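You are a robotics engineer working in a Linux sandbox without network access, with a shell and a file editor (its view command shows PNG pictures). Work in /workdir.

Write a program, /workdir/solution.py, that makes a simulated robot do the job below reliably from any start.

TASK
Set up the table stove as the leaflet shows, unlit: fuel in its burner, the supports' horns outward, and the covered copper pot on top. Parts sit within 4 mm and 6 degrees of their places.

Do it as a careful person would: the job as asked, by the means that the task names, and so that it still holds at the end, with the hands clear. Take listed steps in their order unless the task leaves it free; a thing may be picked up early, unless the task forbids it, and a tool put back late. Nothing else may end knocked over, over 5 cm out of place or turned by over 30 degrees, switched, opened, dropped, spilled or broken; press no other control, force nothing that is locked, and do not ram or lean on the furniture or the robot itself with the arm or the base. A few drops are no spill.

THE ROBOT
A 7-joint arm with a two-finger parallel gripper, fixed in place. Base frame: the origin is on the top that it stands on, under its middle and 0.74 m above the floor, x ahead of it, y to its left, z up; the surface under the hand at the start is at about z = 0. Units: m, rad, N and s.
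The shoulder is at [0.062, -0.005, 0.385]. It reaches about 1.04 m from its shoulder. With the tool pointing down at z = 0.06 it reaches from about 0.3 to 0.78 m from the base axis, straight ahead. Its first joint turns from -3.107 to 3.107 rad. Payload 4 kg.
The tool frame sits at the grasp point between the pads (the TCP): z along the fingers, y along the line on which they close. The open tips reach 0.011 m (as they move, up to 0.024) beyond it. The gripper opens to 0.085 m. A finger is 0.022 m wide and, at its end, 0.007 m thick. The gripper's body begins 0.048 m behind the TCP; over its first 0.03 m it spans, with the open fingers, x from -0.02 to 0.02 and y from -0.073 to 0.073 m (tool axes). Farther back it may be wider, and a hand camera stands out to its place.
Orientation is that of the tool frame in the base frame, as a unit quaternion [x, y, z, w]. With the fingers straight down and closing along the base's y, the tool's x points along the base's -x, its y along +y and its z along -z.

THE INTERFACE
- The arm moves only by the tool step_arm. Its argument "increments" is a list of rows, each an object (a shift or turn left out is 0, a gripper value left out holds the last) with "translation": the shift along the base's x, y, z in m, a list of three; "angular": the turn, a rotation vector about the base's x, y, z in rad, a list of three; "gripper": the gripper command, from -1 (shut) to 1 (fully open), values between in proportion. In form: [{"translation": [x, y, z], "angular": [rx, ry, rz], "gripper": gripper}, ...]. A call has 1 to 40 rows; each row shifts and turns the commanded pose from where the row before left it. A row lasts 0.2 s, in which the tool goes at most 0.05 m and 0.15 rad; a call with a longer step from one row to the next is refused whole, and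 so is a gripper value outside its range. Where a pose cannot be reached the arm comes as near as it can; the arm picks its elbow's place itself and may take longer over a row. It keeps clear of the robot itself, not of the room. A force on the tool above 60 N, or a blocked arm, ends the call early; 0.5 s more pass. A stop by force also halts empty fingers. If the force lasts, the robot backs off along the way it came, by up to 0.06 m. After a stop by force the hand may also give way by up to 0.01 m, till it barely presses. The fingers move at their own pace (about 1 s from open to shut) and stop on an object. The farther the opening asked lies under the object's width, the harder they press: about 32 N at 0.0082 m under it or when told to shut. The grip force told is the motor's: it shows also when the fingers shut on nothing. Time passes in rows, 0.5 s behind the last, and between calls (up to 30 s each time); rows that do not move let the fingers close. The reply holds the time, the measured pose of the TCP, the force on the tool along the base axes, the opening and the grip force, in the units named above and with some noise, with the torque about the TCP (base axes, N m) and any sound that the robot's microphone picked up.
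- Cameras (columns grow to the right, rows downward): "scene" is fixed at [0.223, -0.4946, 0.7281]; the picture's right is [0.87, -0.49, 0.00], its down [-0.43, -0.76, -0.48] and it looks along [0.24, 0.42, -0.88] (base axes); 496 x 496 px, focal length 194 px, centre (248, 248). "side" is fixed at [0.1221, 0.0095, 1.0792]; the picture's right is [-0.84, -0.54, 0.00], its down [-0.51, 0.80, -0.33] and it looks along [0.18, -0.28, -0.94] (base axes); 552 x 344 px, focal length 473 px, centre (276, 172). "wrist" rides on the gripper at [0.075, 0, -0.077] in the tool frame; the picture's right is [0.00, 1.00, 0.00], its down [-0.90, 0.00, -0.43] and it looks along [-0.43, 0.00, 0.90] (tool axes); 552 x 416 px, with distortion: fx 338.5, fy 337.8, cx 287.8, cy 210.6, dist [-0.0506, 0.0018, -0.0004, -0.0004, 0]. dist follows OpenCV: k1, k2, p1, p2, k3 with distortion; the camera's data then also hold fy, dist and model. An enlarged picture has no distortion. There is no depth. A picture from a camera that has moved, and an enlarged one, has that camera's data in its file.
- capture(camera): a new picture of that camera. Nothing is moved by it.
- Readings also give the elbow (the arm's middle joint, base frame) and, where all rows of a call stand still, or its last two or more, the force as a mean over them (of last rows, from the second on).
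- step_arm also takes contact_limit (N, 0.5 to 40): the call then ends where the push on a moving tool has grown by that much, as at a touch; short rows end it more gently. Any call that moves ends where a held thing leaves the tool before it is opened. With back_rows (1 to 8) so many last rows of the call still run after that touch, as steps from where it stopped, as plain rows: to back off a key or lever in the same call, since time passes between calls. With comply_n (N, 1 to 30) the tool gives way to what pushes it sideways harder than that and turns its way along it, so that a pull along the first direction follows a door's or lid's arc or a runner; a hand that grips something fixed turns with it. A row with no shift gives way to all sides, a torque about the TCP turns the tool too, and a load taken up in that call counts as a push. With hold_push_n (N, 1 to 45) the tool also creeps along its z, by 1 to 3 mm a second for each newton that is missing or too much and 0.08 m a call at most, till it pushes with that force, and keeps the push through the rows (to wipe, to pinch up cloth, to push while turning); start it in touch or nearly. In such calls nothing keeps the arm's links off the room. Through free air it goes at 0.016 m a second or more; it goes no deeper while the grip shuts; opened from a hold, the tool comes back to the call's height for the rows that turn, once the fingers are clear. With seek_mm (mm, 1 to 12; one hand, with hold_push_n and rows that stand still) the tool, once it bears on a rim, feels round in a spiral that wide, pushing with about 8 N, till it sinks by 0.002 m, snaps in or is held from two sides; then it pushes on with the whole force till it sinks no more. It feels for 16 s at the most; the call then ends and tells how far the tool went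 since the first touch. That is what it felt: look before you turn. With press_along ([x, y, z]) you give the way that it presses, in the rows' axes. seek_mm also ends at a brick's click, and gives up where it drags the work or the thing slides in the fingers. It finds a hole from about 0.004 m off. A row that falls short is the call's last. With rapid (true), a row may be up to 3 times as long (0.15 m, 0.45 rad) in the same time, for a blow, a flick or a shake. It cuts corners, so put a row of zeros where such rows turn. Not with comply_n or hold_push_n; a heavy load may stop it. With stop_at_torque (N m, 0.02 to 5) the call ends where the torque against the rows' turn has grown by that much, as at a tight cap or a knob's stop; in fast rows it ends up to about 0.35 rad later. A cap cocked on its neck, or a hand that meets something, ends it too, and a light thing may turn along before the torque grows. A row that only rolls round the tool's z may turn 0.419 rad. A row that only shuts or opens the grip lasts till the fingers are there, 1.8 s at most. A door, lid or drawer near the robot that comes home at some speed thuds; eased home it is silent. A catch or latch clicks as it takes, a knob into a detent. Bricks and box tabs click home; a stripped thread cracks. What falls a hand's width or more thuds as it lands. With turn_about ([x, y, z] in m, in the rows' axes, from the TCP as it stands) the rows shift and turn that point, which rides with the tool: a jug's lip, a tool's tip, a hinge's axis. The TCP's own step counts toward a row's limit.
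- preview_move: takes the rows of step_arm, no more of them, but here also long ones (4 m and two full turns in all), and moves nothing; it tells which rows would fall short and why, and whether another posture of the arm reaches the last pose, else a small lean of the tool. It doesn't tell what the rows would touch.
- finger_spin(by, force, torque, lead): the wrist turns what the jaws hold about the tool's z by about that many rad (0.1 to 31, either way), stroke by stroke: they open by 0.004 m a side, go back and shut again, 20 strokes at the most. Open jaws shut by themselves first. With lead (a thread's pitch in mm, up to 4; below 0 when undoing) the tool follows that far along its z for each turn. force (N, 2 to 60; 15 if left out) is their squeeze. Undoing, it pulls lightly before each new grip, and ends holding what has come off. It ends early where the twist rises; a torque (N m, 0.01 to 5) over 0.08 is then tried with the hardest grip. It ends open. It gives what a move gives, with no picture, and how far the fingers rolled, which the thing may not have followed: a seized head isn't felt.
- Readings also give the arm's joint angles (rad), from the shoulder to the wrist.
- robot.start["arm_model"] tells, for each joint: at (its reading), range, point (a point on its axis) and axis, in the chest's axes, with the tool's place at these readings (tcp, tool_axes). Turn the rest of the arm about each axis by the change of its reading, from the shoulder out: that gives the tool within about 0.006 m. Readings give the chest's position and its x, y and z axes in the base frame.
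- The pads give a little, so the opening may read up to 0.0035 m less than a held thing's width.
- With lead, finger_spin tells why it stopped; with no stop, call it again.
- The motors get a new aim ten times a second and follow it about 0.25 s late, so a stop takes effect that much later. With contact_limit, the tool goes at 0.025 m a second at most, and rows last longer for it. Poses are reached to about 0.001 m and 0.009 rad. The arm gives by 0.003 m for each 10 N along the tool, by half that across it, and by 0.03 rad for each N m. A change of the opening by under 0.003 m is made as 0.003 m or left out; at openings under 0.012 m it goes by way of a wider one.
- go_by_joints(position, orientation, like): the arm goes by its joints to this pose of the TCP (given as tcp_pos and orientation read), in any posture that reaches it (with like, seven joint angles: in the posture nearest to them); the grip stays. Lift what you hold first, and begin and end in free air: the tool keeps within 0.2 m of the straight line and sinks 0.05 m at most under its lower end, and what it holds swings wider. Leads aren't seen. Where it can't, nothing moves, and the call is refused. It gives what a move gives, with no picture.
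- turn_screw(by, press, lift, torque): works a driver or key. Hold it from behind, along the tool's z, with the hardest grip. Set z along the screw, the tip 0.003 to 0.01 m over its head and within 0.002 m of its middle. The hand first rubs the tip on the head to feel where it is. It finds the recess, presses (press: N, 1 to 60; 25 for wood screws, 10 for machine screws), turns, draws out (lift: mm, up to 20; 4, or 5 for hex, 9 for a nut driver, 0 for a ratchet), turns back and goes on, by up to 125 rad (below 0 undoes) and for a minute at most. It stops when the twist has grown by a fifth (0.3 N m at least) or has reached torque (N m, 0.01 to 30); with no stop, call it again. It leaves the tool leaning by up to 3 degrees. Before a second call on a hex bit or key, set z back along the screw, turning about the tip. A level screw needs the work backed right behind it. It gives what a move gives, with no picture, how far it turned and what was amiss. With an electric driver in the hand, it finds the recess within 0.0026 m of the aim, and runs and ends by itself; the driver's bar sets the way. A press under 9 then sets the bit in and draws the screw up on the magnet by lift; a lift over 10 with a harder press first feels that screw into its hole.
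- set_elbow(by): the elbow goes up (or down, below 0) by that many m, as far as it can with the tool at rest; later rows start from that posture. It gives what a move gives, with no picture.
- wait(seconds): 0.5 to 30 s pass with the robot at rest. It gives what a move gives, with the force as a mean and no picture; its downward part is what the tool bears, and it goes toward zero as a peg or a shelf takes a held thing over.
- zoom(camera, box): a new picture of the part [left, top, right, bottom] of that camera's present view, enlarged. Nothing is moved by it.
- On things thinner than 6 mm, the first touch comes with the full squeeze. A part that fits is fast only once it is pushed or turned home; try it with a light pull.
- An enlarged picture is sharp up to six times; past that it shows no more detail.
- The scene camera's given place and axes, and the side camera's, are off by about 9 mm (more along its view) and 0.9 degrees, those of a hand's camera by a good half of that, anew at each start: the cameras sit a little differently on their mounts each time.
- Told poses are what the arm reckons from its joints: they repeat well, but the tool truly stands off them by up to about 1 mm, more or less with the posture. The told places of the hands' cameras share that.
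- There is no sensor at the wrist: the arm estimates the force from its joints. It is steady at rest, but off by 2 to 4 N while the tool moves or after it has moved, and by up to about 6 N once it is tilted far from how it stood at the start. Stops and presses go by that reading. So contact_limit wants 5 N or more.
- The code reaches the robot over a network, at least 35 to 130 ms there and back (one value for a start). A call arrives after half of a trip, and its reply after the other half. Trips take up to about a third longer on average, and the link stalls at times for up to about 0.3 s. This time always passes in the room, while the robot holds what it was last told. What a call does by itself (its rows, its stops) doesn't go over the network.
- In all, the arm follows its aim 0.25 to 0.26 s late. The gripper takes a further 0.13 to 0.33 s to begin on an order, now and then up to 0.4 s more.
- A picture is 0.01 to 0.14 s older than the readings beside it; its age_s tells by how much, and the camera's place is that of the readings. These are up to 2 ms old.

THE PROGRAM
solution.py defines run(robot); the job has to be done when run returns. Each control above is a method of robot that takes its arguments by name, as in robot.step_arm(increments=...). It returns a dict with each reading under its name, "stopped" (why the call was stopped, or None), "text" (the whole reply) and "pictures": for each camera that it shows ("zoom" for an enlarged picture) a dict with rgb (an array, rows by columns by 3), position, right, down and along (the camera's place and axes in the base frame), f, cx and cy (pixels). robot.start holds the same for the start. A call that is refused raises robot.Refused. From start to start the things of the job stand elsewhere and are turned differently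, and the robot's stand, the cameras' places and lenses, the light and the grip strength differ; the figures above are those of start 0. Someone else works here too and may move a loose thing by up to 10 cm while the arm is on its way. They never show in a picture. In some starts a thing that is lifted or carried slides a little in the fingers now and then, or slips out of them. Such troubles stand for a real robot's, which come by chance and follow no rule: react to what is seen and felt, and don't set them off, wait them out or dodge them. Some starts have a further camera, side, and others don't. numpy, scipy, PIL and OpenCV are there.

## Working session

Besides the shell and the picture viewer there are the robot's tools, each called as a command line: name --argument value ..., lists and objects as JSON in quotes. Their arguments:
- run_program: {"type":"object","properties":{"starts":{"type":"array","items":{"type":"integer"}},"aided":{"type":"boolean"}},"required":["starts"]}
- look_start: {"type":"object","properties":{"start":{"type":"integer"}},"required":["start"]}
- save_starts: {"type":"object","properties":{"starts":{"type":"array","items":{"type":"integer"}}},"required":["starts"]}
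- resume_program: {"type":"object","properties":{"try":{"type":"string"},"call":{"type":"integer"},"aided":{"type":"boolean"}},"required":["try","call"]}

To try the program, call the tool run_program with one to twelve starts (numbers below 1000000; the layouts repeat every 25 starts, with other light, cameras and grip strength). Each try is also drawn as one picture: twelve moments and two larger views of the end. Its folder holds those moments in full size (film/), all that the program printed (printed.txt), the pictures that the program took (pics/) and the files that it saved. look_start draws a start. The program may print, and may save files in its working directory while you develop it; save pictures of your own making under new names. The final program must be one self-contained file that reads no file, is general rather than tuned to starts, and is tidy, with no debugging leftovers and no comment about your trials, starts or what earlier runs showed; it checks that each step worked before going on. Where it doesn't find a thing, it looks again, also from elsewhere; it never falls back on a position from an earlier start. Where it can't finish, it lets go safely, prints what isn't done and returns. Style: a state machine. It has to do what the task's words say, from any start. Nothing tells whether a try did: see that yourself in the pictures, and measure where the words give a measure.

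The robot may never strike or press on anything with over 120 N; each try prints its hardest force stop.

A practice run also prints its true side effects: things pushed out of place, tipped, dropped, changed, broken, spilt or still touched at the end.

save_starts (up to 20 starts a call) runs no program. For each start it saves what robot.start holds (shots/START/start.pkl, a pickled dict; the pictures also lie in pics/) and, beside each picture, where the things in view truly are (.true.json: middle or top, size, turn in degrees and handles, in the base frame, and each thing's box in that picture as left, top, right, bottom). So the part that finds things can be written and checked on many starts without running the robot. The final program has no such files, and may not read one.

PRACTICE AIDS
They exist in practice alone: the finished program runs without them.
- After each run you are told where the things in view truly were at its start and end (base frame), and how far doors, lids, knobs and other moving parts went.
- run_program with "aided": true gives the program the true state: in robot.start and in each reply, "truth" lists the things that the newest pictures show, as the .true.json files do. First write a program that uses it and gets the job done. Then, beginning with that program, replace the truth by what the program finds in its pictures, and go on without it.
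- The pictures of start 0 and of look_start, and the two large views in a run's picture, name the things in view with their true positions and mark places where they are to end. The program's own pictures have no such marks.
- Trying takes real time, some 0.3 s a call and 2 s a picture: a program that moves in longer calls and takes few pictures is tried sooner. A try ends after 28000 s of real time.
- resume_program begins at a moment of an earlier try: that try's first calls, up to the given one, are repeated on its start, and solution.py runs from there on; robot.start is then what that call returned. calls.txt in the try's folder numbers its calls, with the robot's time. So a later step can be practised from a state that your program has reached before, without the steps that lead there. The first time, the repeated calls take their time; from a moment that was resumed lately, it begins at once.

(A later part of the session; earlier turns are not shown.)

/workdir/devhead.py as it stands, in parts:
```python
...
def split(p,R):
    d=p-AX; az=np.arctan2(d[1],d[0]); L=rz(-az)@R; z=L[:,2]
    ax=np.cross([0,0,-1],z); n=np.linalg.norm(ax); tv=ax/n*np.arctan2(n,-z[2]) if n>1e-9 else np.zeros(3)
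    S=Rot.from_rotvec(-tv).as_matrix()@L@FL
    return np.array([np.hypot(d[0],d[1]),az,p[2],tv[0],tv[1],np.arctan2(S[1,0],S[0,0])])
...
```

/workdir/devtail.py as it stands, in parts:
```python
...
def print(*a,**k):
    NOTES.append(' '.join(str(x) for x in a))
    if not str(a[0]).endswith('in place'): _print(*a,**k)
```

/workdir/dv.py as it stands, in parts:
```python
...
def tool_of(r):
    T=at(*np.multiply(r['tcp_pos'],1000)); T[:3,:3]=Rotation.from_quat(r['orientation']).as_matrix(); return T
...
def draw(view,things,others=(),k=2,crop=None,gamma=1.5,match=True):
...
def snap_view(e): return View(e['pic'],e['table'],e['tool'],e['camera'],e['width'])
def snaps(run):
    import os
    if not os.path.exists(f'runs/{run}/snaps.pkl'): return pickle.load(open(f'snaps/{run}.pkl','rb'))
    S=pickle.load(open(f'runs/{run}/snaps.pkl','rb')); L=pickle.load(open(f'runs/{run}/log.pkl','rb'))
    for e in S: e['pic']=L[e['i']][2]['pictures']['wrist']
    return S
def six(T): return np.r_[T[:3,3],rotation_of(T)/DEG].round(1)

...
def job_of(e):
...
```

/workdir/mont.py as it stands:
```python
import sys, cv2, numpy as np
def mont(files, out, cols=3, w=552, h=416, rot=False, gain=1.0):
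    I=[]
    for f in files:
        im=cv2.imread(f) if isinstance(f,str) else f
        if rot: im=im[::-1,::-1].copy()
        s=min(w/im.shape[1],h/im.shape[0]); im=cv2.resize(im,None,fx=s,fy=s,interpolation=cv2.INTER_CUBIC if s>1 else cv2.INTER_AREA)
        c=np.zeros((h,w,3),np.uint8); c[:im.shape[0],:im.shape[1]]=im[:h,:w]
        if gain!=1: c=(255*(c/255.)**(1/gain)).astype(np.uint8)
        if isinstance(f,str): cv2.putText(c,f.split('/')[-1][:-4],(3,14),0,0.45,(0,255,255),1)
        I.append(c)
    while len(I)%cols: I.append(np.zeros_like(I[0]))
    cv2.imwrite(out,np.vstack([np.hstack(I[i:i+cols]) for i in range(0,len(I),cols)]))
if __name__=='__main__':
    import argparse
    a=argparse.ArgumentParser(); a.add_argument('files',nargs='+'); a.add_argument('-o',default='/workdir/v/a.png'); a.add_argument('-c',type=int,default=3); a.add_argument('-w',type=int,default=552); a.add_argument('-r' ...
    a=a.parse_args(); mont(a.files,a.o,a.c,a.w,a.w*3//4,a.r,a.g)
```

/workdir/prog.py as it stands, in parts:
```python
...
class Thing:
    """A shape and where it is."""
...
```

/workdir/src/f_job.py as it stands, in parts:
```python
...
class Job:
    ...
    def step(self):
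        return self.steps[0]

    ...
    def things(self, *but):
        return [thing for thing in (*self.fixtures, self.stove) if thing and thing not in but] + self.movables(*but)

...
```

```bash
cd /workdir && cat > show.py <<'E'
"show.py RUN:i,j .. : the known things (and the held part) drawn on these captures"
from dv import *
import os
if os.path.exists('v/a.png'): os.remove('v/a.png')
I=[]; k=int(os.environ.get('K',1)); crop=os.environ.get('CROP')
for a in sys.argv[1:]:
    run,ii=a.split(':'); S={e['i']:e for e in snaps(run)}
    for i in eval('np.r_['+ii+']'):
        i=min(n for n in S if n>=i); e=S[i]; j=job_of(e); v=snap_view(e)
        T=[t for t in j.things() if t not in j.fixtures]; nxt=S.get(min([n for n in S if n>i] or [i]))
        part=None if j.hold is None else Thing(j.step.shape,e['tool']@(nxt['hold'] if nxt['hold'] is not None else j.hold))
        im=draw(v,[part],T,k=k,crop=int(crop),gamma=1.8) if crop and part else draw(v,T+([part] if part else []),k=k,gamma=1.8)
        im=np.ascontiguousarray(im); cv2.putText(im,run[9:]+' #%d %s'%(i,e['state']),(3,16),0,.6,(0,255,255),2); I.append(im)
mont(I,'v/a.png',3,552,416)
E
python show.py 017_start226:91,94,98,103 017_start235:283,285
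```

```text
(no output)
```

View /workdir/v/a.png

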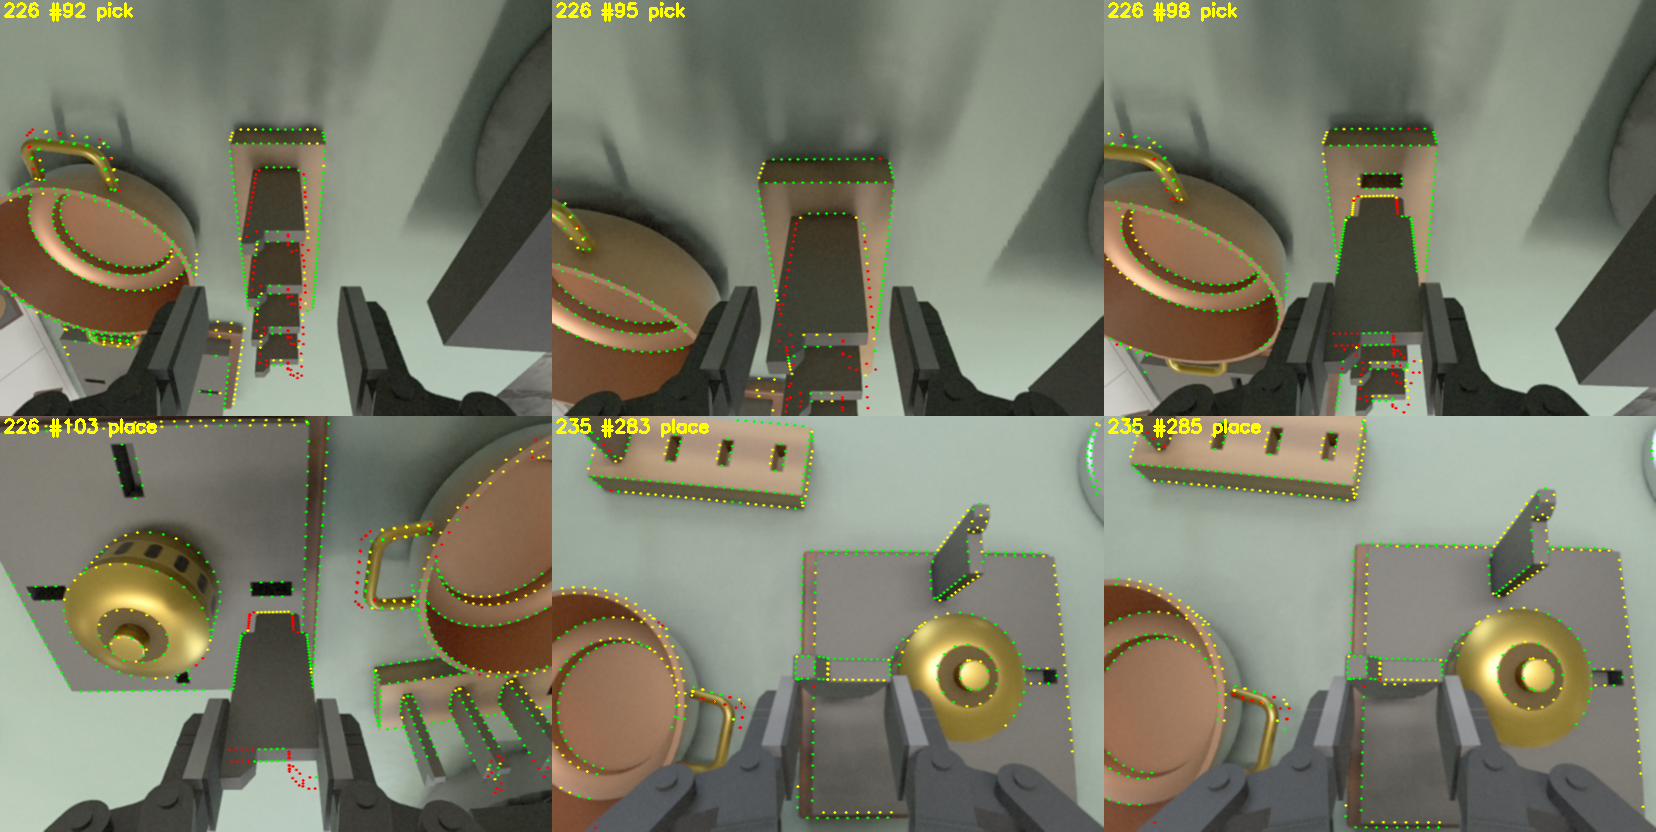

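```bash
cd /workdir && python - <<'E'
from dv import *
L=pickle.load(open('runs/017_start226/log.pkl','rb'))
for i in range(219,227):
    n,k,r=L[i]
    if isinstance(r,dict): print(i,n,six(tool_of(r)),np.round(r['joint angles'],2))
    else: print(i,n,np.multiply(k['position'],1000).round(),np.round(k['like'],2),r[:200])
E
for s in 226 227 231 233; do echo == $s; grep -v "REFUSED\|   stove\|touch" runs/017_start$s/notes.txt | sed -n '/PRACTICE DROP pot s\|#142 at/,$p' | grep -v " at \|check" | grep -B1 "picked pot s\|found\|anew\|short\|pick:" | grep -v "^--" | cut -c1-90 | head -24; done
```

```text
219 step_arm [ 261.6 -108.    27.3   91.  -107.8   37.5] [0.54 1.22 0.14 2.37 1.44 0.49 2.54]
== 226
place: the pot support stops 16 mm short
#149 hold [0.0, -0.0, -0.0, -0.0, -0.0, 0.1] q 0.46 w 31.9 kept 0.46 slid 0.46
place: the pot support stops 15 mm short
pot support: in place
pick: the pot support is not between the fingers
#201 hold [-0.0, 0.6, -0.1, -0.9, -0.0, 0.4] q 0.48 w 31.9 kept 0.39 slid 0.48
#201 picked pot support 0.26 [1.0, -0.2, -0.4, -0.0, 0.0, -0.0]
place: the pot support has slipped
#213 found ['0.82 255 -142 15 up 1.00 0.00 0.00']
#223 hold [0.0, -0.1, -0.0, 0.0, -0.0, -0.2] q 0.89 w 8.1 kept 0.89 slid 0.89
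#223 picked pot support 0.85 [0.1, -0.0, 0.1, 0.1, 0.0, -0.1]
== 227
place: the pot support has slipped
#155 found ['0.68 576 -267 44 up 0.00 0.00 1.00']
#164 hold [-0.0, 0.4, -0.0, 0.7, 0.0, 0.3] q 0.91 w 32.0 kept 0.91 slid 0.91
#164 picked pot support 0.78 [-0.2, 0.0, -0.0, -0.0, 0.0, 0.0]
#191 hold [0.0, 0.4, -0.0, 0.2, 0.0, 0.1] q 0.81 w 31.6 kept 0.79 slid 0.81
#191 picked pot support 0.72 [-0.1, 0.3, -0.0, 0.0, -0.0, -0.0]
place: the pot support has slipped
#203 found ['0.74 585 -431 3 up 0.00 -1.00 0.00']
pick: the pot support is not between the fingers
pick: the pot support is not where it was
#224 found ['0.79 660 -495 3 up 0.00 -1.00 0.00']
drag: the pot support had to be drawn into the open
#240 found ['0.79 615 -533 3 up 0.00 -1.00 0.00']
drag: the pot support had to be drawn into the open
#255 found ['0.81 560 -523 3 up 0.00 -1.00 0.00']
#265 hold [-0.1, 0.0, -0.1, -0.1, -0.0, 0.1] q 0.85 w 31.2 kept 0.85 slid 0.85
#265 picked pot support 0.82 [0.1, 0.3, 0.0, -0.0, -0.0, 0.1]
regrasp: the pot support has to be taken anew
#285 hold [0.1, -0.3, 0.0, -0.1, -0.0, 0.1] q 0.79 w 32.0 kept 0.79 slid 0.79
#285 picked pot support 0.65 [-0.3, -0.4, 0.2, 0.0, -0.0, 0.0]
regrasp: the pot support has to be taken anew
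#304 hold [-0.1, -0.4, -0.0, -0.6, -0.0, 0.6] q 0.77 w 32.0 kept 0.76 slid 0.77
#304 picked pot support 0.73 [0.3, -0.1, 0.1, -0.0, -0.0, 0.0]
== 231
place: the pot support has slipped
#159 found ['0.83 365 -74 3 up 0.00 1.00 0.00']
#170 hold [3.1, -0.4, -2.1, 0.3, -3.0, 0.0] q 0.88 w 31.9 kept 0.77 slid 0.88
#170 picked pot support 0.77 [-0.2, 0.0, -0.3, -0.0, -0.0, 0.0]
#194 hold [-0.2, 0.1, -0.1, 0.2, 0.0, -0.0] q 0.84 w 31.6 kept 0.81 slid 0.84
#194 picked pot support 0.78 [0.9, 0.1, -0.0, 0.0, -0.0, 0.0]
#217 hold [-0.2, 0.1, -0.2, 0.3, 0.0, 0.4] q 0.81 w 31.6 kept 0.79 slid 0.81
#217 picked pot support 0.8 [0.5, -0.2, -0.0, 0.0, 0.0, 0.0]
#243 hold [-0.0, 0.1, -0.1, 0.1, 0.0, 0.4] q 0.79 w 31.9 kept 0.78 slid 0.79
#243 picked pot support 0.82 [-0.0, 0.1, 0.0, 0.0, -0.0, 0.0]
place: the pot support has slipped
#254 found ['0.82 411 -166 15 up 1.00 -0.00 0.00']
pick: the pot support is not where it was
#266 found ['0.70 411 -166 15 up 1.00 0.00 0.00']
drag: the pot support had to be drawn into the open
#281 found ['0.85 404 -178 3 up 0.00 -1.00 0.00']
drag: the pot support had to be drawn into the open
#295 found ['0.82 357 -213 3 up 0.00 -1.00 0.00']
#306 hold [3.9, 0.1, -2.6, -0.3, -3.4, 0.2] q 0.88 w 31.9 kept 0.77 slid 0.88
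#306 picked pot support 0.81 [-0.1, 0.0, -0.1, 0.0, -0.0, -0.0]
place: the wooden pot lid has slipped
#387 found ['0.84 271 516 17 up 0.00 0.00 1.00']
place: the wooden pot lid has slipped
#408 found ['0.83 271 520 17 up 0.00 0.00 1.00']
== 233
place: the pot support has slipped
#108 found ['0.81 540 119 3 up 0.00 -1.00 0.00']
drag: the pot support had to be drawn into the open
#122 found ['0.79 496 87 5 up 0.02 -1.00 -0.00']
#131 hold [0.0, -0.2, 0.0, 0.5, -0.0, -0.1] q 0.86 w 31.8 kept 0.86 slid 0.86
#131 picked pot support 0.8 [1.0, -0.4, -1.0, -0.0, 0.0, -0.0]
#157 hold [0.0, 0.3, 0.0, 0.1, -0.0, 0.1] q 0.85 w 31.4 kept 0.85 slid 0.85
#157 picked pot support 0.83 [-0.1, -0.1, -0.0, 0.0, -0.0, -0.0]
#181 hold [0.0, 0.3, 0.0, 0.1, 0.0, 0.2] q 0.79 w 31.4 kept 0.79 slid 0.79
#181 picked pot support 0.87 [0.3, -0.0, -0.0, 0.0, 0.0, 0.0]
#206 hold [-0.1, 0.3, -0.1, 0.1, -0.0, 0.1] q 0.69 w 31.4 kept 0.68 slid 0.69
#206 picked pot support 0.79 [-0.0, 0.2, -0.0, -0.0, -0.0, -0.0]
place: the pot support has slipped
#220 found ['0.74 577 333 3 up 0.00 -1.00 0.00']
drag: the pot support had to be drawn into the open
#234 found ['0.83 575 276 3 up 0.00 -1.00 0.00']
#244 hold [0.5, -0.6, -2.0, -0.3, 2.5, 0.3] q 0.86 w 31.4 kept 0.68 slid 0.86
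#244 picked pot support 0.77 [0.1, -0.1, 0.0, 0.0, -0.0, 0.1]
regrasp: the pot support has to be taken anew
#262 hold [-0.0, 0.5, 0.1, 0.0, -0.0, -0.1] q 0.81 w 31.8 kept 0.73 slid 0.81
#262 picked pot support 0.88 [-0.3, 0.2, -0.3, 0.0, -0.0, -0.0]Traceback (most recent call last):
  File "<stdin>", line 5, in <module>
  File "/workdir/dv.py", line 8, in tool_of
    T=at(*np.multiply(r['tcp_pos'],1000)); T[:3,:3]=Rotation.from_quat(r['orientation']).as_matrix(); return T
                      ~^^^^^^^^^^^
KeyError: 'tcp_pos'
```

```bash
cd /workdir && ls && wc -l src/*.py devtail.py && cat build.sh && cat devtail.py
```

```text
ba.py
build.sh
cal.pkl
cal2.npy
cam.py
col.pkl
col2.pkl
common.py
devhead.py
devtail.py
dims.py
dv.py
hv.py
lg.py
m2.py
mont.py
notes.py
pics
pics.py
prof.out
prog.py
replay.py
rp.py
runs
s1.log
s2.log
shots
show.py
snap.py
snap12.pkl
snaps
solution.py
src
src_014b
src_016
start0
sub.py
sup.pkl
t.py
t_cand.py
t_col.py
t_find.py
t_hold.py
t_leaf.py
t_nov.py
t_plan.py
t_pot.py
t_room.py
t_why.py
v
  276 src/a_geometry.py
   66 src/b_parts.py
  154 src/c_hand.py
  465 src/d_vision.py
  199 src/e_plan.py
  585 src/f_job.py
   79 devtail.py
 1824 total
#!/bin/bash
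# build.sh [dev]: joins src/*.py into prog.py (for offline tests) and solution.py
cd /workdir; cat src/*.py > prog.py
if [ "$1" = dev ]; then cat prog.py devtail.py > solution.py; elif [ "$1" = final ]; then cp prog.py solution.py; fi


# ---- dev logging
import pickle, time, traceback
class Tap:
    def __init__(s, robot): s._r=robot; s.start=robot.start; s.Refused=robot.Refused; s.log=[('start',{},robot.start)]
    def __getattr__(s,name):
        f=getattr(s._r,name)
        def call(**kw):
            try: r=f(**kw)
            except s.Refused as e:
                s.log.append((name,kw,str(e))); print('#%d REFUSED'%(len(s.log)-1),name,str(e)[:80],np.round(kw.get('like',0),2)); raise
            s.log.append((name,kw,r))
            if r.get('stopped'): (print if 'changed by as much' not in r['stopped'] else lambda *a:NOTES.append(a[0]+' touch '+str(r['force'])))('#%d'%(len(s.log)-1),name,'stopped:',r['stopped'][:150],r['width'])
            return r
        return call
def run(robot):
    np.set_printoptions(precision=2,suppress=True,linewidth=200)
    t=Tap(robot); w=time.time()
    try:
        hooks(t)
        Job(t).run()
    except Exception: traceback.print_exc(file=__import__('sys').stdout)
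    finally:
        pickle.dump(t.log,open('log.pkl','wb')); pickle.dump(SNAPS,open('snaps.pkl','wb')); open('notes.txt','w').write('\n'.join(x for i,x in enumerate(NOTES) if not i or x!=NOTES[i-1])); print('calls',len(t.log),'t',[e[2]['t'] for e in t.log if isinstance(e[2],dict) and 't' in e[2]][-1],'wall %.0f'%(time.time()-w))
def hooks(t):
    def wrapm(name,after):
        f=getattr(Job,name)
        def g(self,*a,**k):
            before=dict(self.__dict__)
            try: r=None; r=f(self,*a,**k); return r
            finally:
                try: after(self,before,r,*a)
                except Exception as e: print('hook',name,repr(e))
        g.__name__=name; setattr(Job,name,g)
    def six(T): return np.r_[T[:3,3],rotation_of(T)/DEG].round(1).tolist()
    def n(): return '#%d'%(len(t.log)-1)
    def mh(s,b,r,view):
        P=at(z=15); d=inverse(P)@s.hold@inverse(b['hold'])@P
        note(n(),'hold',six(d),'q %.2f w %.1f kept %.2f slid %.2f'%(r,s.arm.width,*fit_held.log[:2]))
    def note(*a): t.notes.append(' '.join(str(x) for x in a))
    t.notes=NOTES
    wrapm('measure_hold',mh)
    wrapm('see_stove',lambda s,b,r,view:note('   stove',six(inverse(s.stove.pose)@r),'q %.2f'%view.edge_match(Thing(s.stove.shape,r),s.others(s.stove))))
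    wrapm('height_over',lambda s,b,r,T:note(n(),'at',six(inverse(T)@s.arm.pose@s.hold)))
    wrapm('check',lambda s,b,r:note(n(),'check',six(s.debug[0]),np.round(np.hstack(s.debug[1:]),2)))
    wrapm('pick',lambda s,b,r:note(n(),'picked',s.step.shape.name,round(s.debug[0],2),six(s.debug[1])) if r==s.place else print(n(),'no grasp') if r else 0)
    wrapm('measure',lambda s,b,r:print('camera',six(inverse(b['camera'])@s.camera),'found',len(s.movables())))
    wrapm('inspect',lambda s,b,r,*a:print(n(),'found' if r else 'not found',['%.2f %d %d %d up %.2f %.2f %.2f'%(q,*x.middle,*x.pose[2,:3]) for q,x in sorted(s.debug,key=first)[::-1][:1]]) if s.debug is not b.get('debug') else 0)
    look=Job.look
    def parts(x):
        return x.shape.name,x.pose.copy(),[(S.name,m.pose) for m in x.shape.solids if isinstance(m,Moved) for S in (CUP,BLOCK,SPREADER,SUPPORT,RING,POT,LID) if m.solid is S.solids[0]]
    def snapping(s):
        v=look(s); fr=__import__('sys')._getframe(1); caller=fr.f_code.co_name
        if caller=='look_at': caller=fr.f_back.f_code.co_name
        SNAPS.append(dict(i=len(t.log)-1,state=caller,tool=s.arm.pose,width=s.arm.width,camera=s.camera,table=s.table,step=s.step.shape.name if s.steps else None,sw=s.step.width,full=list(s.full_slots),last=s.last_seen,
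            things=[parts(x) for x in s.things()],hold=s.hold,part=None if s.part is None else s.part.pose.copy(),joints=s.arm.joints,bare=list(s.bare_spots)))
        return v
    Job.look=snapping; Job.debug=None
    rng=np.random.default_rng(int(t.start['pictures']['wrist']['rgb'].sum()))
    todo={k for k,p in DROPS.items() if rng.random()<p}
    travel=Job.travel
    def dropping(s,goal):
        k=10-len(s.steps)
        if s.hold is None or k not in todo: return travel(s,goal)
        todo.discard(k); f=rng.uniform(0.05,1)**1.7
        route=[s.arm.pose]+plan_route(s.arm,goal,s.tool_points(),s.things(),72)
        d=np.r_[0,np.cumsum([length((a-b)[:3,3]) for a,b in zip(route,route[1:])])]; j=np.searchsorted(d,f*d[-1]); u=(f*d[-1]-d[j-1])/(d[j]-d[j-1])
        for p in route[1:j]: s.arm.swing(p)
        a,b=(s.arm.joints if j==1 else posture(route[j-1])),posture(route[j]); s.arm.swing(tool_pose(a+u*(b-a)))
        print(n(),'PRACTICE DROP',s.step.shape.name,six(inverse(s.stove.pose)@s.arm.pose@s.hold)[:3])
        s.arm.grip(min(s.step.width+14,OPEN)); s.mind_grip()
    Job.travel=dropping
DROPS={0:.15,1:.15,2:.2,3:.6,4:.5,5:.5,6:.6,7:.3,8:.3,9:.3}
NOTES=[];SNAPS=[]
_print=print
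def print(*a,**k):
    NOTES.append(' '.join(str(x) for x in a))
    if not str(a[0]).endswith('in place'): _print(*a,**k)
```

```bash
cd /workdir && cat src/a_geometry.py src/b_parts.py
```

```text
"""Sets up the table stove: fuel cup, fuel, flame spreader, supports, trivet ring, pot and lid.

Parts are found by fitting their known shapes to the wrist camera's pictures, on the table, in the
hand and in place. Lengths are in mm, angles in rad, and poses are 4 x 4 matrices in the base frame.
"""
import copy
import dataclasses
import functools
import itertools
import operator

import cv2
import numpy as np
from scipy.spatial.transform import Rotation

DEG = np.pi / 180
UPRIGHT = np.eye(4)
first = operator.itemgetter(0)


# ---------------------------------------------------------------- poses

def at(x=0.0, y=0.0, z=0.0):
    pose = np.eye(4)
    pose[:3, 3] = x, y, z
    return pose


def turn(x=0.0, y=0.0, z=0.0):
    pose = np.eye(4)
    pose[:3, :3] = cv2.Rodrigues(np.array([x, y, z], float))[0]
    return pose


def offset(six):
    return at(*six[:3]) @ turn(*six[3:])


def inverse(pose):
    back = np.eye(4)
    back[:3, :3] = pose[:3, :3].T
    back[:3, 3] = -pose[:3, 3] @ pose[:3, :3]
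    return back


def apply(pose, points):
    return points @ pose[:3, :3].T + pose[:3, 3]


def rotation_of(pose):
    return Rotation.from_matrix(pose[:3, :3]).as_rotvec()


def heading(pose):
    return np.arctan2(pose[1, 0], pose[0, 0])


def turned_like(pose, model):
    """The pose, turned by quarter turns about its z to face as nearly as it can like the model."""
    return pose @ turn(z=np.round((heading(model) - heading(pose)) / (np.pi / 2)) * np.pi / 2)


def length(vectors):
    return np.linalg.norm(vectors, axis=-1)


def unit(vectors):
    return vectors / np.maximum(length(vectors), 1e-9)[..., None]


def wrap(angle):
    return (angle + np.pi) % (2 * np.pi) - np.pi


def alike(a, b, distance, angle):
    return length(a[:3, 3] - b[:3, 3]) < distance and length(rotation_of(a @ inverse(b))) < angle


def between(a, b):
    return np.arccos(np.clip(a @ b, -1, 1))


# ---------------------------------------------------------------- shapes

def segment(a, b, step):
    """Points along a straight edge, each with the piece of the edge that it stands for."""
    a, b = np.asarray(a, float), np.asarray(b, float)
    count = max(int(length(b - a) / step), 1)
    points = a + np.outer((np.arange(count) + 1) / (count + 1), b - a)
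    return np.hstack([points, np.tile((b - a) / (count + 1), (count, 1))])


def circle(radius, z, step):
    angle = np.linspace(0, 2 * np.pi, max(int(2 * np.pi * radius / step), 8), endpoint=False)
    cos, sin, zero = np.cos(angle), np.sin(angle), 0 * angle
    arc = 2 * np.pi * radius / len(angle)
    return np.stack([radius * cos, radius * sin, z + zero, -arc * sin, arc * cos, zero], 1)


def carry_edges(pose, edges):
    return np.hstack([apply(pose, edges[:, :3]), edges[:, 3:] @ pose[:3, :3].T])


class Solid:
    """A body of one material, made from a flat outline."""

    def __init__(self, material, outline):
        self.material = material
        self.outline = np.array(outline, float)
        self.low, self.high = self.outline.min(0) - 4, self.outline.max(0) + 4
        self.cell = max(0.2, (self.high - self.low).max() / 500)
        grid = np.stack(np.meshgrid(*(np.arange(a, b + self.cell, self.cell)
                                      for a, b in zip(self.low, self.high)), indexing='ij'), -1)
        nearest, inside = np.inf, False
        for a, b in self.sides():
            along = np.clip((grid - a) @ (b - a) / ((b - a) @ (b - a)), 0, 1)
            if self.is_face(a, b):
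                nearest = np.minimum(nearest, length(grid - a - along[..., None] * (b - a)))
            if a[1] != b[1]:
                crossing = a[0] + (grid[..., 1] - a[1]) * (b[0] - a[0]) / (b[1] - a[1])
                inside = inside ^ (((a[1] > grid[..., 1]) != (b[1] > grid[..., 1])) & (grid[..., 0] < crossing))
        self.field = np.where(inside, -nearest, nearest)

    def sides(self):
        return zip(self.outline, np.roll(self.outline, -1, 0))

    def is_face(self, a, b):
        return True

    def flat_distance(self, u, v):
        near_u, near_v = np.clip(u, self.low[0], self.high[0]), np.clip(v, self.low[1], self.high[1])
        inner = self.field[((near_u - self.low[0]) / self.cell + 0.5).astype(int),
                           ((near_v - self.low[1]) / self.cell + 0.5).astype(int)]
        return inner + np.hypot(u - near_u, v - near_v)


class Turned(Solid):
    """An outline (radius, z), anticlockwise, turned round z.

    Of its corners, the `rims` show as edges from any side, the `soft` ones only against what lies behind them.
    """

    def __init__(self, material, outline, rims=(), soft=()):
        super().__init__(material, outline)
        self.rims, self.soft = rims, soft

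    def is_face(self, a, b):
        return a[0] > 0 or b[0] > 0

    def distance(self, points):
        return self.flat_distance(np.maximum(np.hypot(points[..., 0], points[..., 1]), 0.2), points[..., 2])

    def skin(self, step):
        return np.vstack([circle(r, z, step)[:, :3] for a, b in self.sides() if self.is_face(a, b)
                          for r, z in segment(a, b, step)[:, :2]])

    def corners(self, step):
        return np.vstack([circle(r, z, step)[:, :3] for r, z in self.outline if r > 0])

    def edges(self, eye, step):
        found = [circle(*self.outline[k], step) for k in self.rims]
        for k in self.soft:
            rim, (radius, z) = circle(*self.outline[k], step), self.outline[k]
            sight = np.stack([z - eye[2] + 0 * rim[:, 0], rim[:, :2] @ eye[:2] / radius - radius], 1)
            found.append(rim[(sight @ np.diff(self.outline[k - 1:k + 2], axis=0).T).prod(1) < 0])
        for a, b in self.sides():
            if b[1] - a[1] > 5:
                grazing = (a[0] + (b[0] - a[0]) / (b[1] - a[1]) * (eye[2] - a[1])) / (np.hypot(*eye[:2]) + 1e-6)
                for side in (-1, 1) if abs(grazing) < 0.95 else ():
                    swing = turn(z=np.arctan2(eye[1], eye[0]) + side * np.arccos(grazing))
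                    found.append(segment(*apply(swing, np.array([[a[0], 0, a[1]], [b[0], 0, b[1]]])), step))
        return np.vstack(found or [np.zeros((0, 6))])


class Slab(Solid):
    """An outline (x, z) drawn out along y, between the two ends."""

    def __init__(self, material, outline, ends):
        super().__init__(material, outline)
        self.ends = ends

    def distance(self, points):
        flat = self.flat_distance(points[..., 0], points[..., 2])
        across = np.maximum(self.ends[0] - points[..., 1], points[..., 1] - self.ends[1])
        return np.hypot(np.maximum(flat, 0), np.maximum(across, 0)) + np.minimum(np.maximum(flat, across), 0)

    def skin(self, step):
        rim = np.vstack([segment(a, b, step)[:, :2] for a, b in self.sides()])
        face = np.array(list(itertools.product(*(segment([a], [b], step)[:, 0]
                                                 for a, b in zip(self.outline.min(0), self.outline.max(0))))))
        face = face[self.flat_distance(*face.T) < -1]
        return np.vstack([np.insert(rim, 1, y, 1) for y in segment(self.ends[:1], self.ends[1:], step)[:, 0]]
                         + [np.insert(face, 1, y, 1) for y in self.ends])

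    def corners(self, step):
        return np.vstack([self.edges(None, step)[:, :3]] + [np.insert(self.outline, 1, y, 1) for y in self.ends])

    def edges(self, eye, step):
        found = []
        for a, b in self.sides():
            found.append(segment(*(np.insert(a, 1, y) for y in self.ends), step))
            found += [segment(np.insert(a, 1, y), np.insert(b, 1, y), step) for y in self.ends]
        return np.vstack(found)


def box(material, x, y, z):
    return Slab(material, [(x[0], z[0]), (x[1], z[0]), (x[1], z[1]), (x[0], z[1])], y)


class Moved:
    """A solid at another pose."""

    def __init__(self, solid, pose):
        self.solid, self.pose, self.back, self.material = solid, pose, inverse(pose), solid.material

    def distance(self, points):
        return self.solid.distance(apply(self.back, points))

    def skin(self, step):
        return apply(self.pose, self.solid.skin(step))

    def corners(self, step):
        return apply(self.pose, self.solid.corners(step))

    def edges(self, eye, step):
        return carry_edges(self.pose, self.solid.edges(apply(self.back, eye), step))


class Shape:
    """Solids that make up one thing, and the corners of the holes in its top. Its origin is under its middle.

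    It looks the same again after a turn by `period` about its z; a round shape has the period 0.
    """

    def __init__(self, name, period, solids, holes=()):
        self.name, self.period, self.solids, self.holes = name, period, solids, holes
        self.material = solids[0].material
        self.corners = np.vstack([solid.corners(6) for solid in solids])
        self.outline = self.corners[::max(len(self.corners) // 60, 1)]
        self.height = self.corners[:, 2].max()
        self.radius = length(self.corners[:, :2]).max()
        self.middle = np.array([0, 0, self.height / 2])
        self.reach = length(self.corners - self.middle).max()
        self.skins = [(solid.material, solid.skin(self.reach / 8)) for solid in solids]

    def plus(self, other, pose):
        return Shape(self.name, 2 * np.pi, self.solids + [Moved(solid, pose) for solid in other.solids], self.holes)

    def distance(self, points):
        return np.min([solid.distance(points) for solid in self.solids], 0)

    def edges(self, eye, step):
        return np.vstack([solid.edges(eye, step) for solid in self.solids]
                         + [segment(hole[k - 1], hole[k], step) for hole in self.holes for k in range(4)])


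class Thing:
    """A shape and where it is."""

    def __init__(self, shape, pose):
        self.shape, self.pose = shape, pose

    @property
    def middle(self):
        return apply(self.pose, self.shape.middle)

    @property
    def corners(self):
        return apply(self.pose, self.shape.corners)

    @property
    def bottom(self):
        return self.corners[:, 2].min()

    def distance(self, points):
        return self.shape.distance(apply(inverse(self.pose), points))


# ---------------------------------------------------------------- the kit

PLATE_TOP, RACK_TOP = 33.8, 22.0
RACK_SLOTS = [at(1, y, 6.5) for y in (-63, -21, 21, 63)]
STOVE_SLOTS = [turn(z=k * np.pi / 2) @ at(66, 0, 18.3) for k in range(4)]


def openings(slots):
    return [apply(slot, np.array([(-13, -5, 15.5), (11, -5, 15.5), (11, 5, 15.5), (-13, 5, 15.5)])) for slot in slots]


def pot_handles():
    half = [(99.2, -17.3), (71, -20), (71, -25), (100.2, -22.3), (104.2, -18.3)]
    wire = Slab('brass', half + [(x, -y) for x, y in reversed(half)], (-0.5, 0.5))
    return [Moved(wire, at(z=45.3) @ turn(z=side) @ turn(x=np.pi / 2)) for side in (0, np.pi)]


BASE = Shape('stove base', np.pi / 2, [
    box('iron', (-83.5, 83.5), (-83.5, 83.5), (11.6, PLATE_TOP)),
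    box('walnut', (-95, 95), (-95, 95), (1.3, 11.6)),
    Turned('iron', [(27.4, PLATE_TOP), (31, PLATE_TOP), (31, 39.6), (27.4, 39.6)], (2, 3))], openings(STOVE_SLOTS))
CUP = Shape('fuel cup', 0, [
    Turned('steel', [(0, 0), (25, 0), (25, 24), (22, 24), (22, 9.3), (0, 9.3)], (1, 2, 3))])
BLOCK = Shape('fuel block', 0, [
    Turned('pink', [(0, 0), (17.3, 0), (18.3, 1), (18.3, 25.3), (17.2, 27), (0, 27)], (2, 3))])
SPREADER = Shape('flame spreader', 0, [
    Turned('brass', [(32, 0), (35, 0), (35, 36), (16.1, 43.3), (7.4, 43.3), (7.4, 52), (0, 52), (0, 41), (16, 41),
                     (32, 34)], (1, 2, 3, 5))])
SUPPORT = Shape('pot support', 2 * np.pi, [
    Slab('iron', [(-11.65, 0), (9.65, 0), (9.65, 16.9), (15.8, 16.9), (15.6, 88), (9.7, 88), (5.7, 83), (5.7, 78),
                  (-15.5, 78), (-14.6, 16.9), (-11.65, 16.9)], (-3.55, 3.55))])
RING = Shape('trivet ring', 0, [
    Turned('steel', [(54, 0), (69.9, 0), (69.9, 11.6), (67.95, 14), (55.2, 14), (54, 12.8)], (2, 3, 4))])
POT = Shape('copper pot', np.pi, [
    Turned('copper', [(0, 0), (52, 0), (52, 9), (61, 9), (66.5, 14), (74.4, 56), (70.7, 56), (62.8, 17), (48.2, 11.6),
                      (46.3, 3.8), (0, 3.8)], (5, 6, 7, 8, 9)),
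    *pot_handles()])
LID = Shape('wooden pot lid', 0, [
    Turned('beech', [(0, 0), (67, 0), (67, 6.3), (75.2, 6.3), (75.2, 13.6), (0, 13.6)], soft=(3, 4)),
    Turned('walnut', [(0, 13.6), (11, 13.6), (14.7, 21.9), (14.7, 31.8), (13.5, 34), (0, 34)], (4,), soft=(2, 3))])
LEAFLET = Shape('leaflet', 2 * np.pi, [Slab('paper', [(-96.5, 0), (96, 0), (55, 265)], (-210, 210))])
RACK = Shape('support holder', np.pi, [box('beech', (-30, 30), (-85, 85), (0.7, RACK_TOP))], openings(RACK_SLOTS))
STAND = Shape('robot stand', 2 * np.pi, [
    box('iron', (-90, 122), (-150, 216), (67, 102)), Turned('iron', [(0, 0), (122, 0), (122, 67), (0, 67)])])
POST = Shape('post', 0, [Turned('iron', [(0, 0), (45, 0), (45, 600), (0, 600)])])

# The table's corners, and the walls behind it and at its end, as seen from the leaflet.
TABLE_LOW, TABLE_HIGH = np.array([-690, -560, 0]), np.array([95, 900, 0])
WALLS = Shape('walls', 2 * np.pi, [box('paper', (TABLE_HIGH[0], 400), (-900, 1500), (0, 1200)),
                                   box('paper', (-1500, 400), (-900, TABLE_LOW[1]), (0, 1200))])


def rack_with(slots):
    shape = RACK
    for slot in slots:
        shape = shape.plus(SUPPORT, slot)
    return shape


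def rests(shape, ground):
    """The poses in which a part may come to rest on level ground."""
    turns = {CUP: [(90, 0), (180, 0)], BLOCK: [(90, 0)], SPREADER: [(90, 0), (150, 0)], SUPPORT: [(90, 0), (0, 90)]}
    tipped = [turn(x * DEG, y * DEG) for x, y in [(0, 0), *turns.get(shape, [])]]
    return [at(z=ground - apply(pose, shape.corners)[:, 2].min()) @ pose for pose in tipped]
```

```bash
cd /workdir && cat src/c_hand.py
```

```text
# ---------------------------------------------------------------- the arm and its hand

OPEN = 85.0
CAMERA_LEAN = 25  # degrees, toward the fingers
SHOULDER_POINT, UPPER_ARM, FOREARM, WRIST_TO_TOOL = np.array([60.0, 0, 385]), 420.8, 314.3, 309.5
ELBOW_RING = circle(65, 0, 35)[:, :3]
JOINT_LOW = np.array([-2.6, 0.03, -1.5, 0.3, -2.0, 0.2, -2.9])
JOINT_HIGH = np.array([1.6, 2.1, 1.5, 2.5, 2.0, 2.0, 2.9])
HAND_BOXES = np.array([[(-38, -38, -98), (38, 38, -70)], [(-55, -25, -115), (-30, 25, -70)],
                       [(40, -23, -115), (104, 23, -70)], [(30, -48, -165), (86, 48, -118)]])


def tip_reach(width):
    """How far the finger tips stand beyond the tool's point at this opening."""
    return -32.6 + np.sqrt(57.1 ** 2 - (width / 2 - 5.6) ** 2)


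def finger_boxes(width):
    """The finger on the +y side as boxes (low corner, high corner) in the tool frame."""
    pad, tip = width / 2, tip_reach(width)
    return np.array([[(-11, pad, tip - 37.5), (11, pad + 7, tip)],
                     [(-8, pad + 7, tip - 40), (8, pad + 13, tip - 6)],
                     [(-19.5, pad, tip - 60), (19.5, pad + 33, tip - 43)],
                     [(-19.5, 0, -98), (19.5, 63 + 10 * width / OPEN, -48)]])


def finger_distance(points, width):
    mirrored = np.stack([points[..., 0], np.abs(points[..., 1]), points[..., 2]], -1)
    return np.min([np.maximum(low - mirrored, mirrored - high).max(-1) for low, high in finger_boxes(width)], 0)


def box_points(low, high, step):
    axes = [np.linspace(a, b, int((b - a) / step) + 2) for a, b in zip(low, high)]
    points = np.array(list(itertools.product(*axes)))
    return points[((points == low) | (points == high)).any(1)]


@functools.lru_cache(maxsize=None)
def hand_points(width):
    """Points on the hand's and the wrist's surface in the tool frame, at an opening in whole mm."""
    finger = np.vstack([box_points(low, high, step) for (low, high), step in zip(finger_boxes(width), (6, 9, 14, 20))])
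    body = [box_points(low, high, 22) for low, high in HAND_BOXES]
    wrist = [circle(48, -z, 25)[:, :3] for z in range(95, 360, 33)]
    return np.vstack([finger, finger * [1, -1, 1], *body, *wrist])


def facing(yaw, tilt=0.0):
    """The tool pointing down with its camera toward `yaw`; a tilt swings the fingers toward the camera's side."""
    return turn(z=yaw) @ turn(y=-tilt) @ turn(x=np.pi)


def azimuth(point):
    return np.arctan2(point[1] - SHOULDER_POINT[1], point[0] - SHOULDER_POINT[0])


def around_arm(radius, angle):
    return np.array([SHOULDER_POINT[0] + radius * np.cos(angle), SHOULDER_POINT[1] + radius * np.sin(angle), 0])


def elbow_pose(joints):
    return at(*SHOULDER_POINT) @ turn(z=joints[0]) @ turn(y=joints[1]) @ turn(z=-joints[2]) @ at(z=UPPER_ARM)


def elbow_points(joints):
    return elbow_pose(joints)[:3, 3] + ELBOW_RING


def tool_pose(joints):
    wrist = elbow_pose(joints) @ turn(y=joints[3]) @ at(z=FOREARM) @ turn(z=-joints[4]) @ turn(y=joints[5])
    return wrist @ turn(z=np.pi - joints[6]) @ at(z=WRIST_TO_TOOL)


def spare(joints):
    """How far each joint is from the ends of its working range. The wrist may bend either way, but isn't kept straight."""
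    angles = np.r_[joints[:5], abs(joints[5]), joints[6]]
    return np.minimum(angles - JOINT_LOW, JOINT_HIGH - angles)


def postures(pose):
    """Joint angles that give the tool this pose, those with the elbow highest first."""
    span = pose[:3, 3] - WRIST_TO_TOOL * pose[:3, 2] - SHOULDER_POINT
    far, line = length(span), unit(span)
    bend = np.arccos(np.clip((far ** 2 - UPPER_ARM ** 2 - FOREARM ** 2) / (2 * UPPER_ARM * FOREARM), -1, 1))
    if not JOINT_LOW[3] <= bend <= JOINT_HIGH[3]:
        return
    rise = np.arccos((far ** 2 + UPPER_ARM ** 2 - FOREARM ** 2) / (2 * far * UPPER_ARM))
    up = unit(np.array([0, 0, 1]) - line * line[2])
    side = np.cross(line, up)
    for swivel in (0, 0.2, -0.2, 0.45, -0.45):
        upper = line * np.cos(rise) + np.sin(rise) * (up * np.cos(swivel) + side * np.sin(swivel))
        pan, second = np.arctan2(upper[1], upper[0]), np.arccos(upper[2])
        axes = turn(z=pan) @ turn(y=second)
        fore = (span - UPPER_ARM * upper) @ axes[:3, :3]
        third = -np.arctan2(fore[1], fore[0])
        rest = (axes @ turn(z=-third) @ turn(y=bend)).T @ pose
        fifth, sixth = -np.arctan2(rest[1, 2], rest[0, 2]), np.arccos(np.clip(rest[2, 2], -1, 1))
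        seventh = wrap(np.pi - heading((turn(z=-fifth) @ turn(y=sixth)).T @ rest))
        if abs(fifth) > JOINT_HIGH[4]:
            fifth, sixth, seventh = wrap(fifth + np.pi), -sixth, wrap(seventh + np.pi)
        joints = np.array([pan, second, third, bend, fifth, sixth, seventh])
        if spare(joints).min() >= 0:
            yield joints


def posture(pose):
    return next(postures(pose), None)


class Trouble(Exception):
    """Something didn't go as planned. The greater its weight, the fewer times it is borne."""

    def __init__(self, message, weight=1):
        super().__init__(message)
        self.weight = weight


class Arm:
    """The robot's controls in mm and poses, with its latest readings."""

    def __init__(self, robot):
        self.robot = robot
        self.note(robot.start)

    def note(self, reply):
        self.pose = at(*np.multiply(reply['tcp_pos'], 1000)) @ turn(*Rotation.from_quat(reply['orientation']).as_rotvec())
        self.joints = np.array(reply['joint angles'])
        self.width, self.squeeze = 1000 * reply['width'], reply['gripper_force']
        self.stopped = reply.get('stopped')

    def swing(self, goal):
        """Goes to a pose by the joints."""
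        for joints in postures(goal):
            try:
                self.note(self.robot.go_by_joints(position=(goal[:3, 3] / 1000).tolist(), like=joints.tolist(),
                                                  orientation=Rotation.from_matrix(goal[:3, :3]).as_quat().tolist()))
            except self.robot.Refused:
                continue
            return
        raise Trouble('the arm finds no way there')

    def slide(self, goal, pace=15.0, **feeling):
        """Goes straight to a pose, by at most `pace` in a row."""
        shift, swing = goal[:3, 3] - self.pose[:3, 3], rotation_of(goal @ inverse(self.pose))
        count = min(int(max(length(shift) / pace, length(swing) / 0.06)) + 1, 40)
        row = {'translation': (shift / count / 1000).tolist(), 'angular': (swing / count).tolist()}
        self.note(self.robot.step_arm(increments=[row] * count, **feeling))

    def grip(self, width):
        self.note(self.robot.step_arm(increments=[{'gripper': float(np.clip(2 * width / OPEN - 1, -1, 1))}]))

    def picture(self, camera):
        return self.robot.capture(camera=camera)['pictures'][camera]
```

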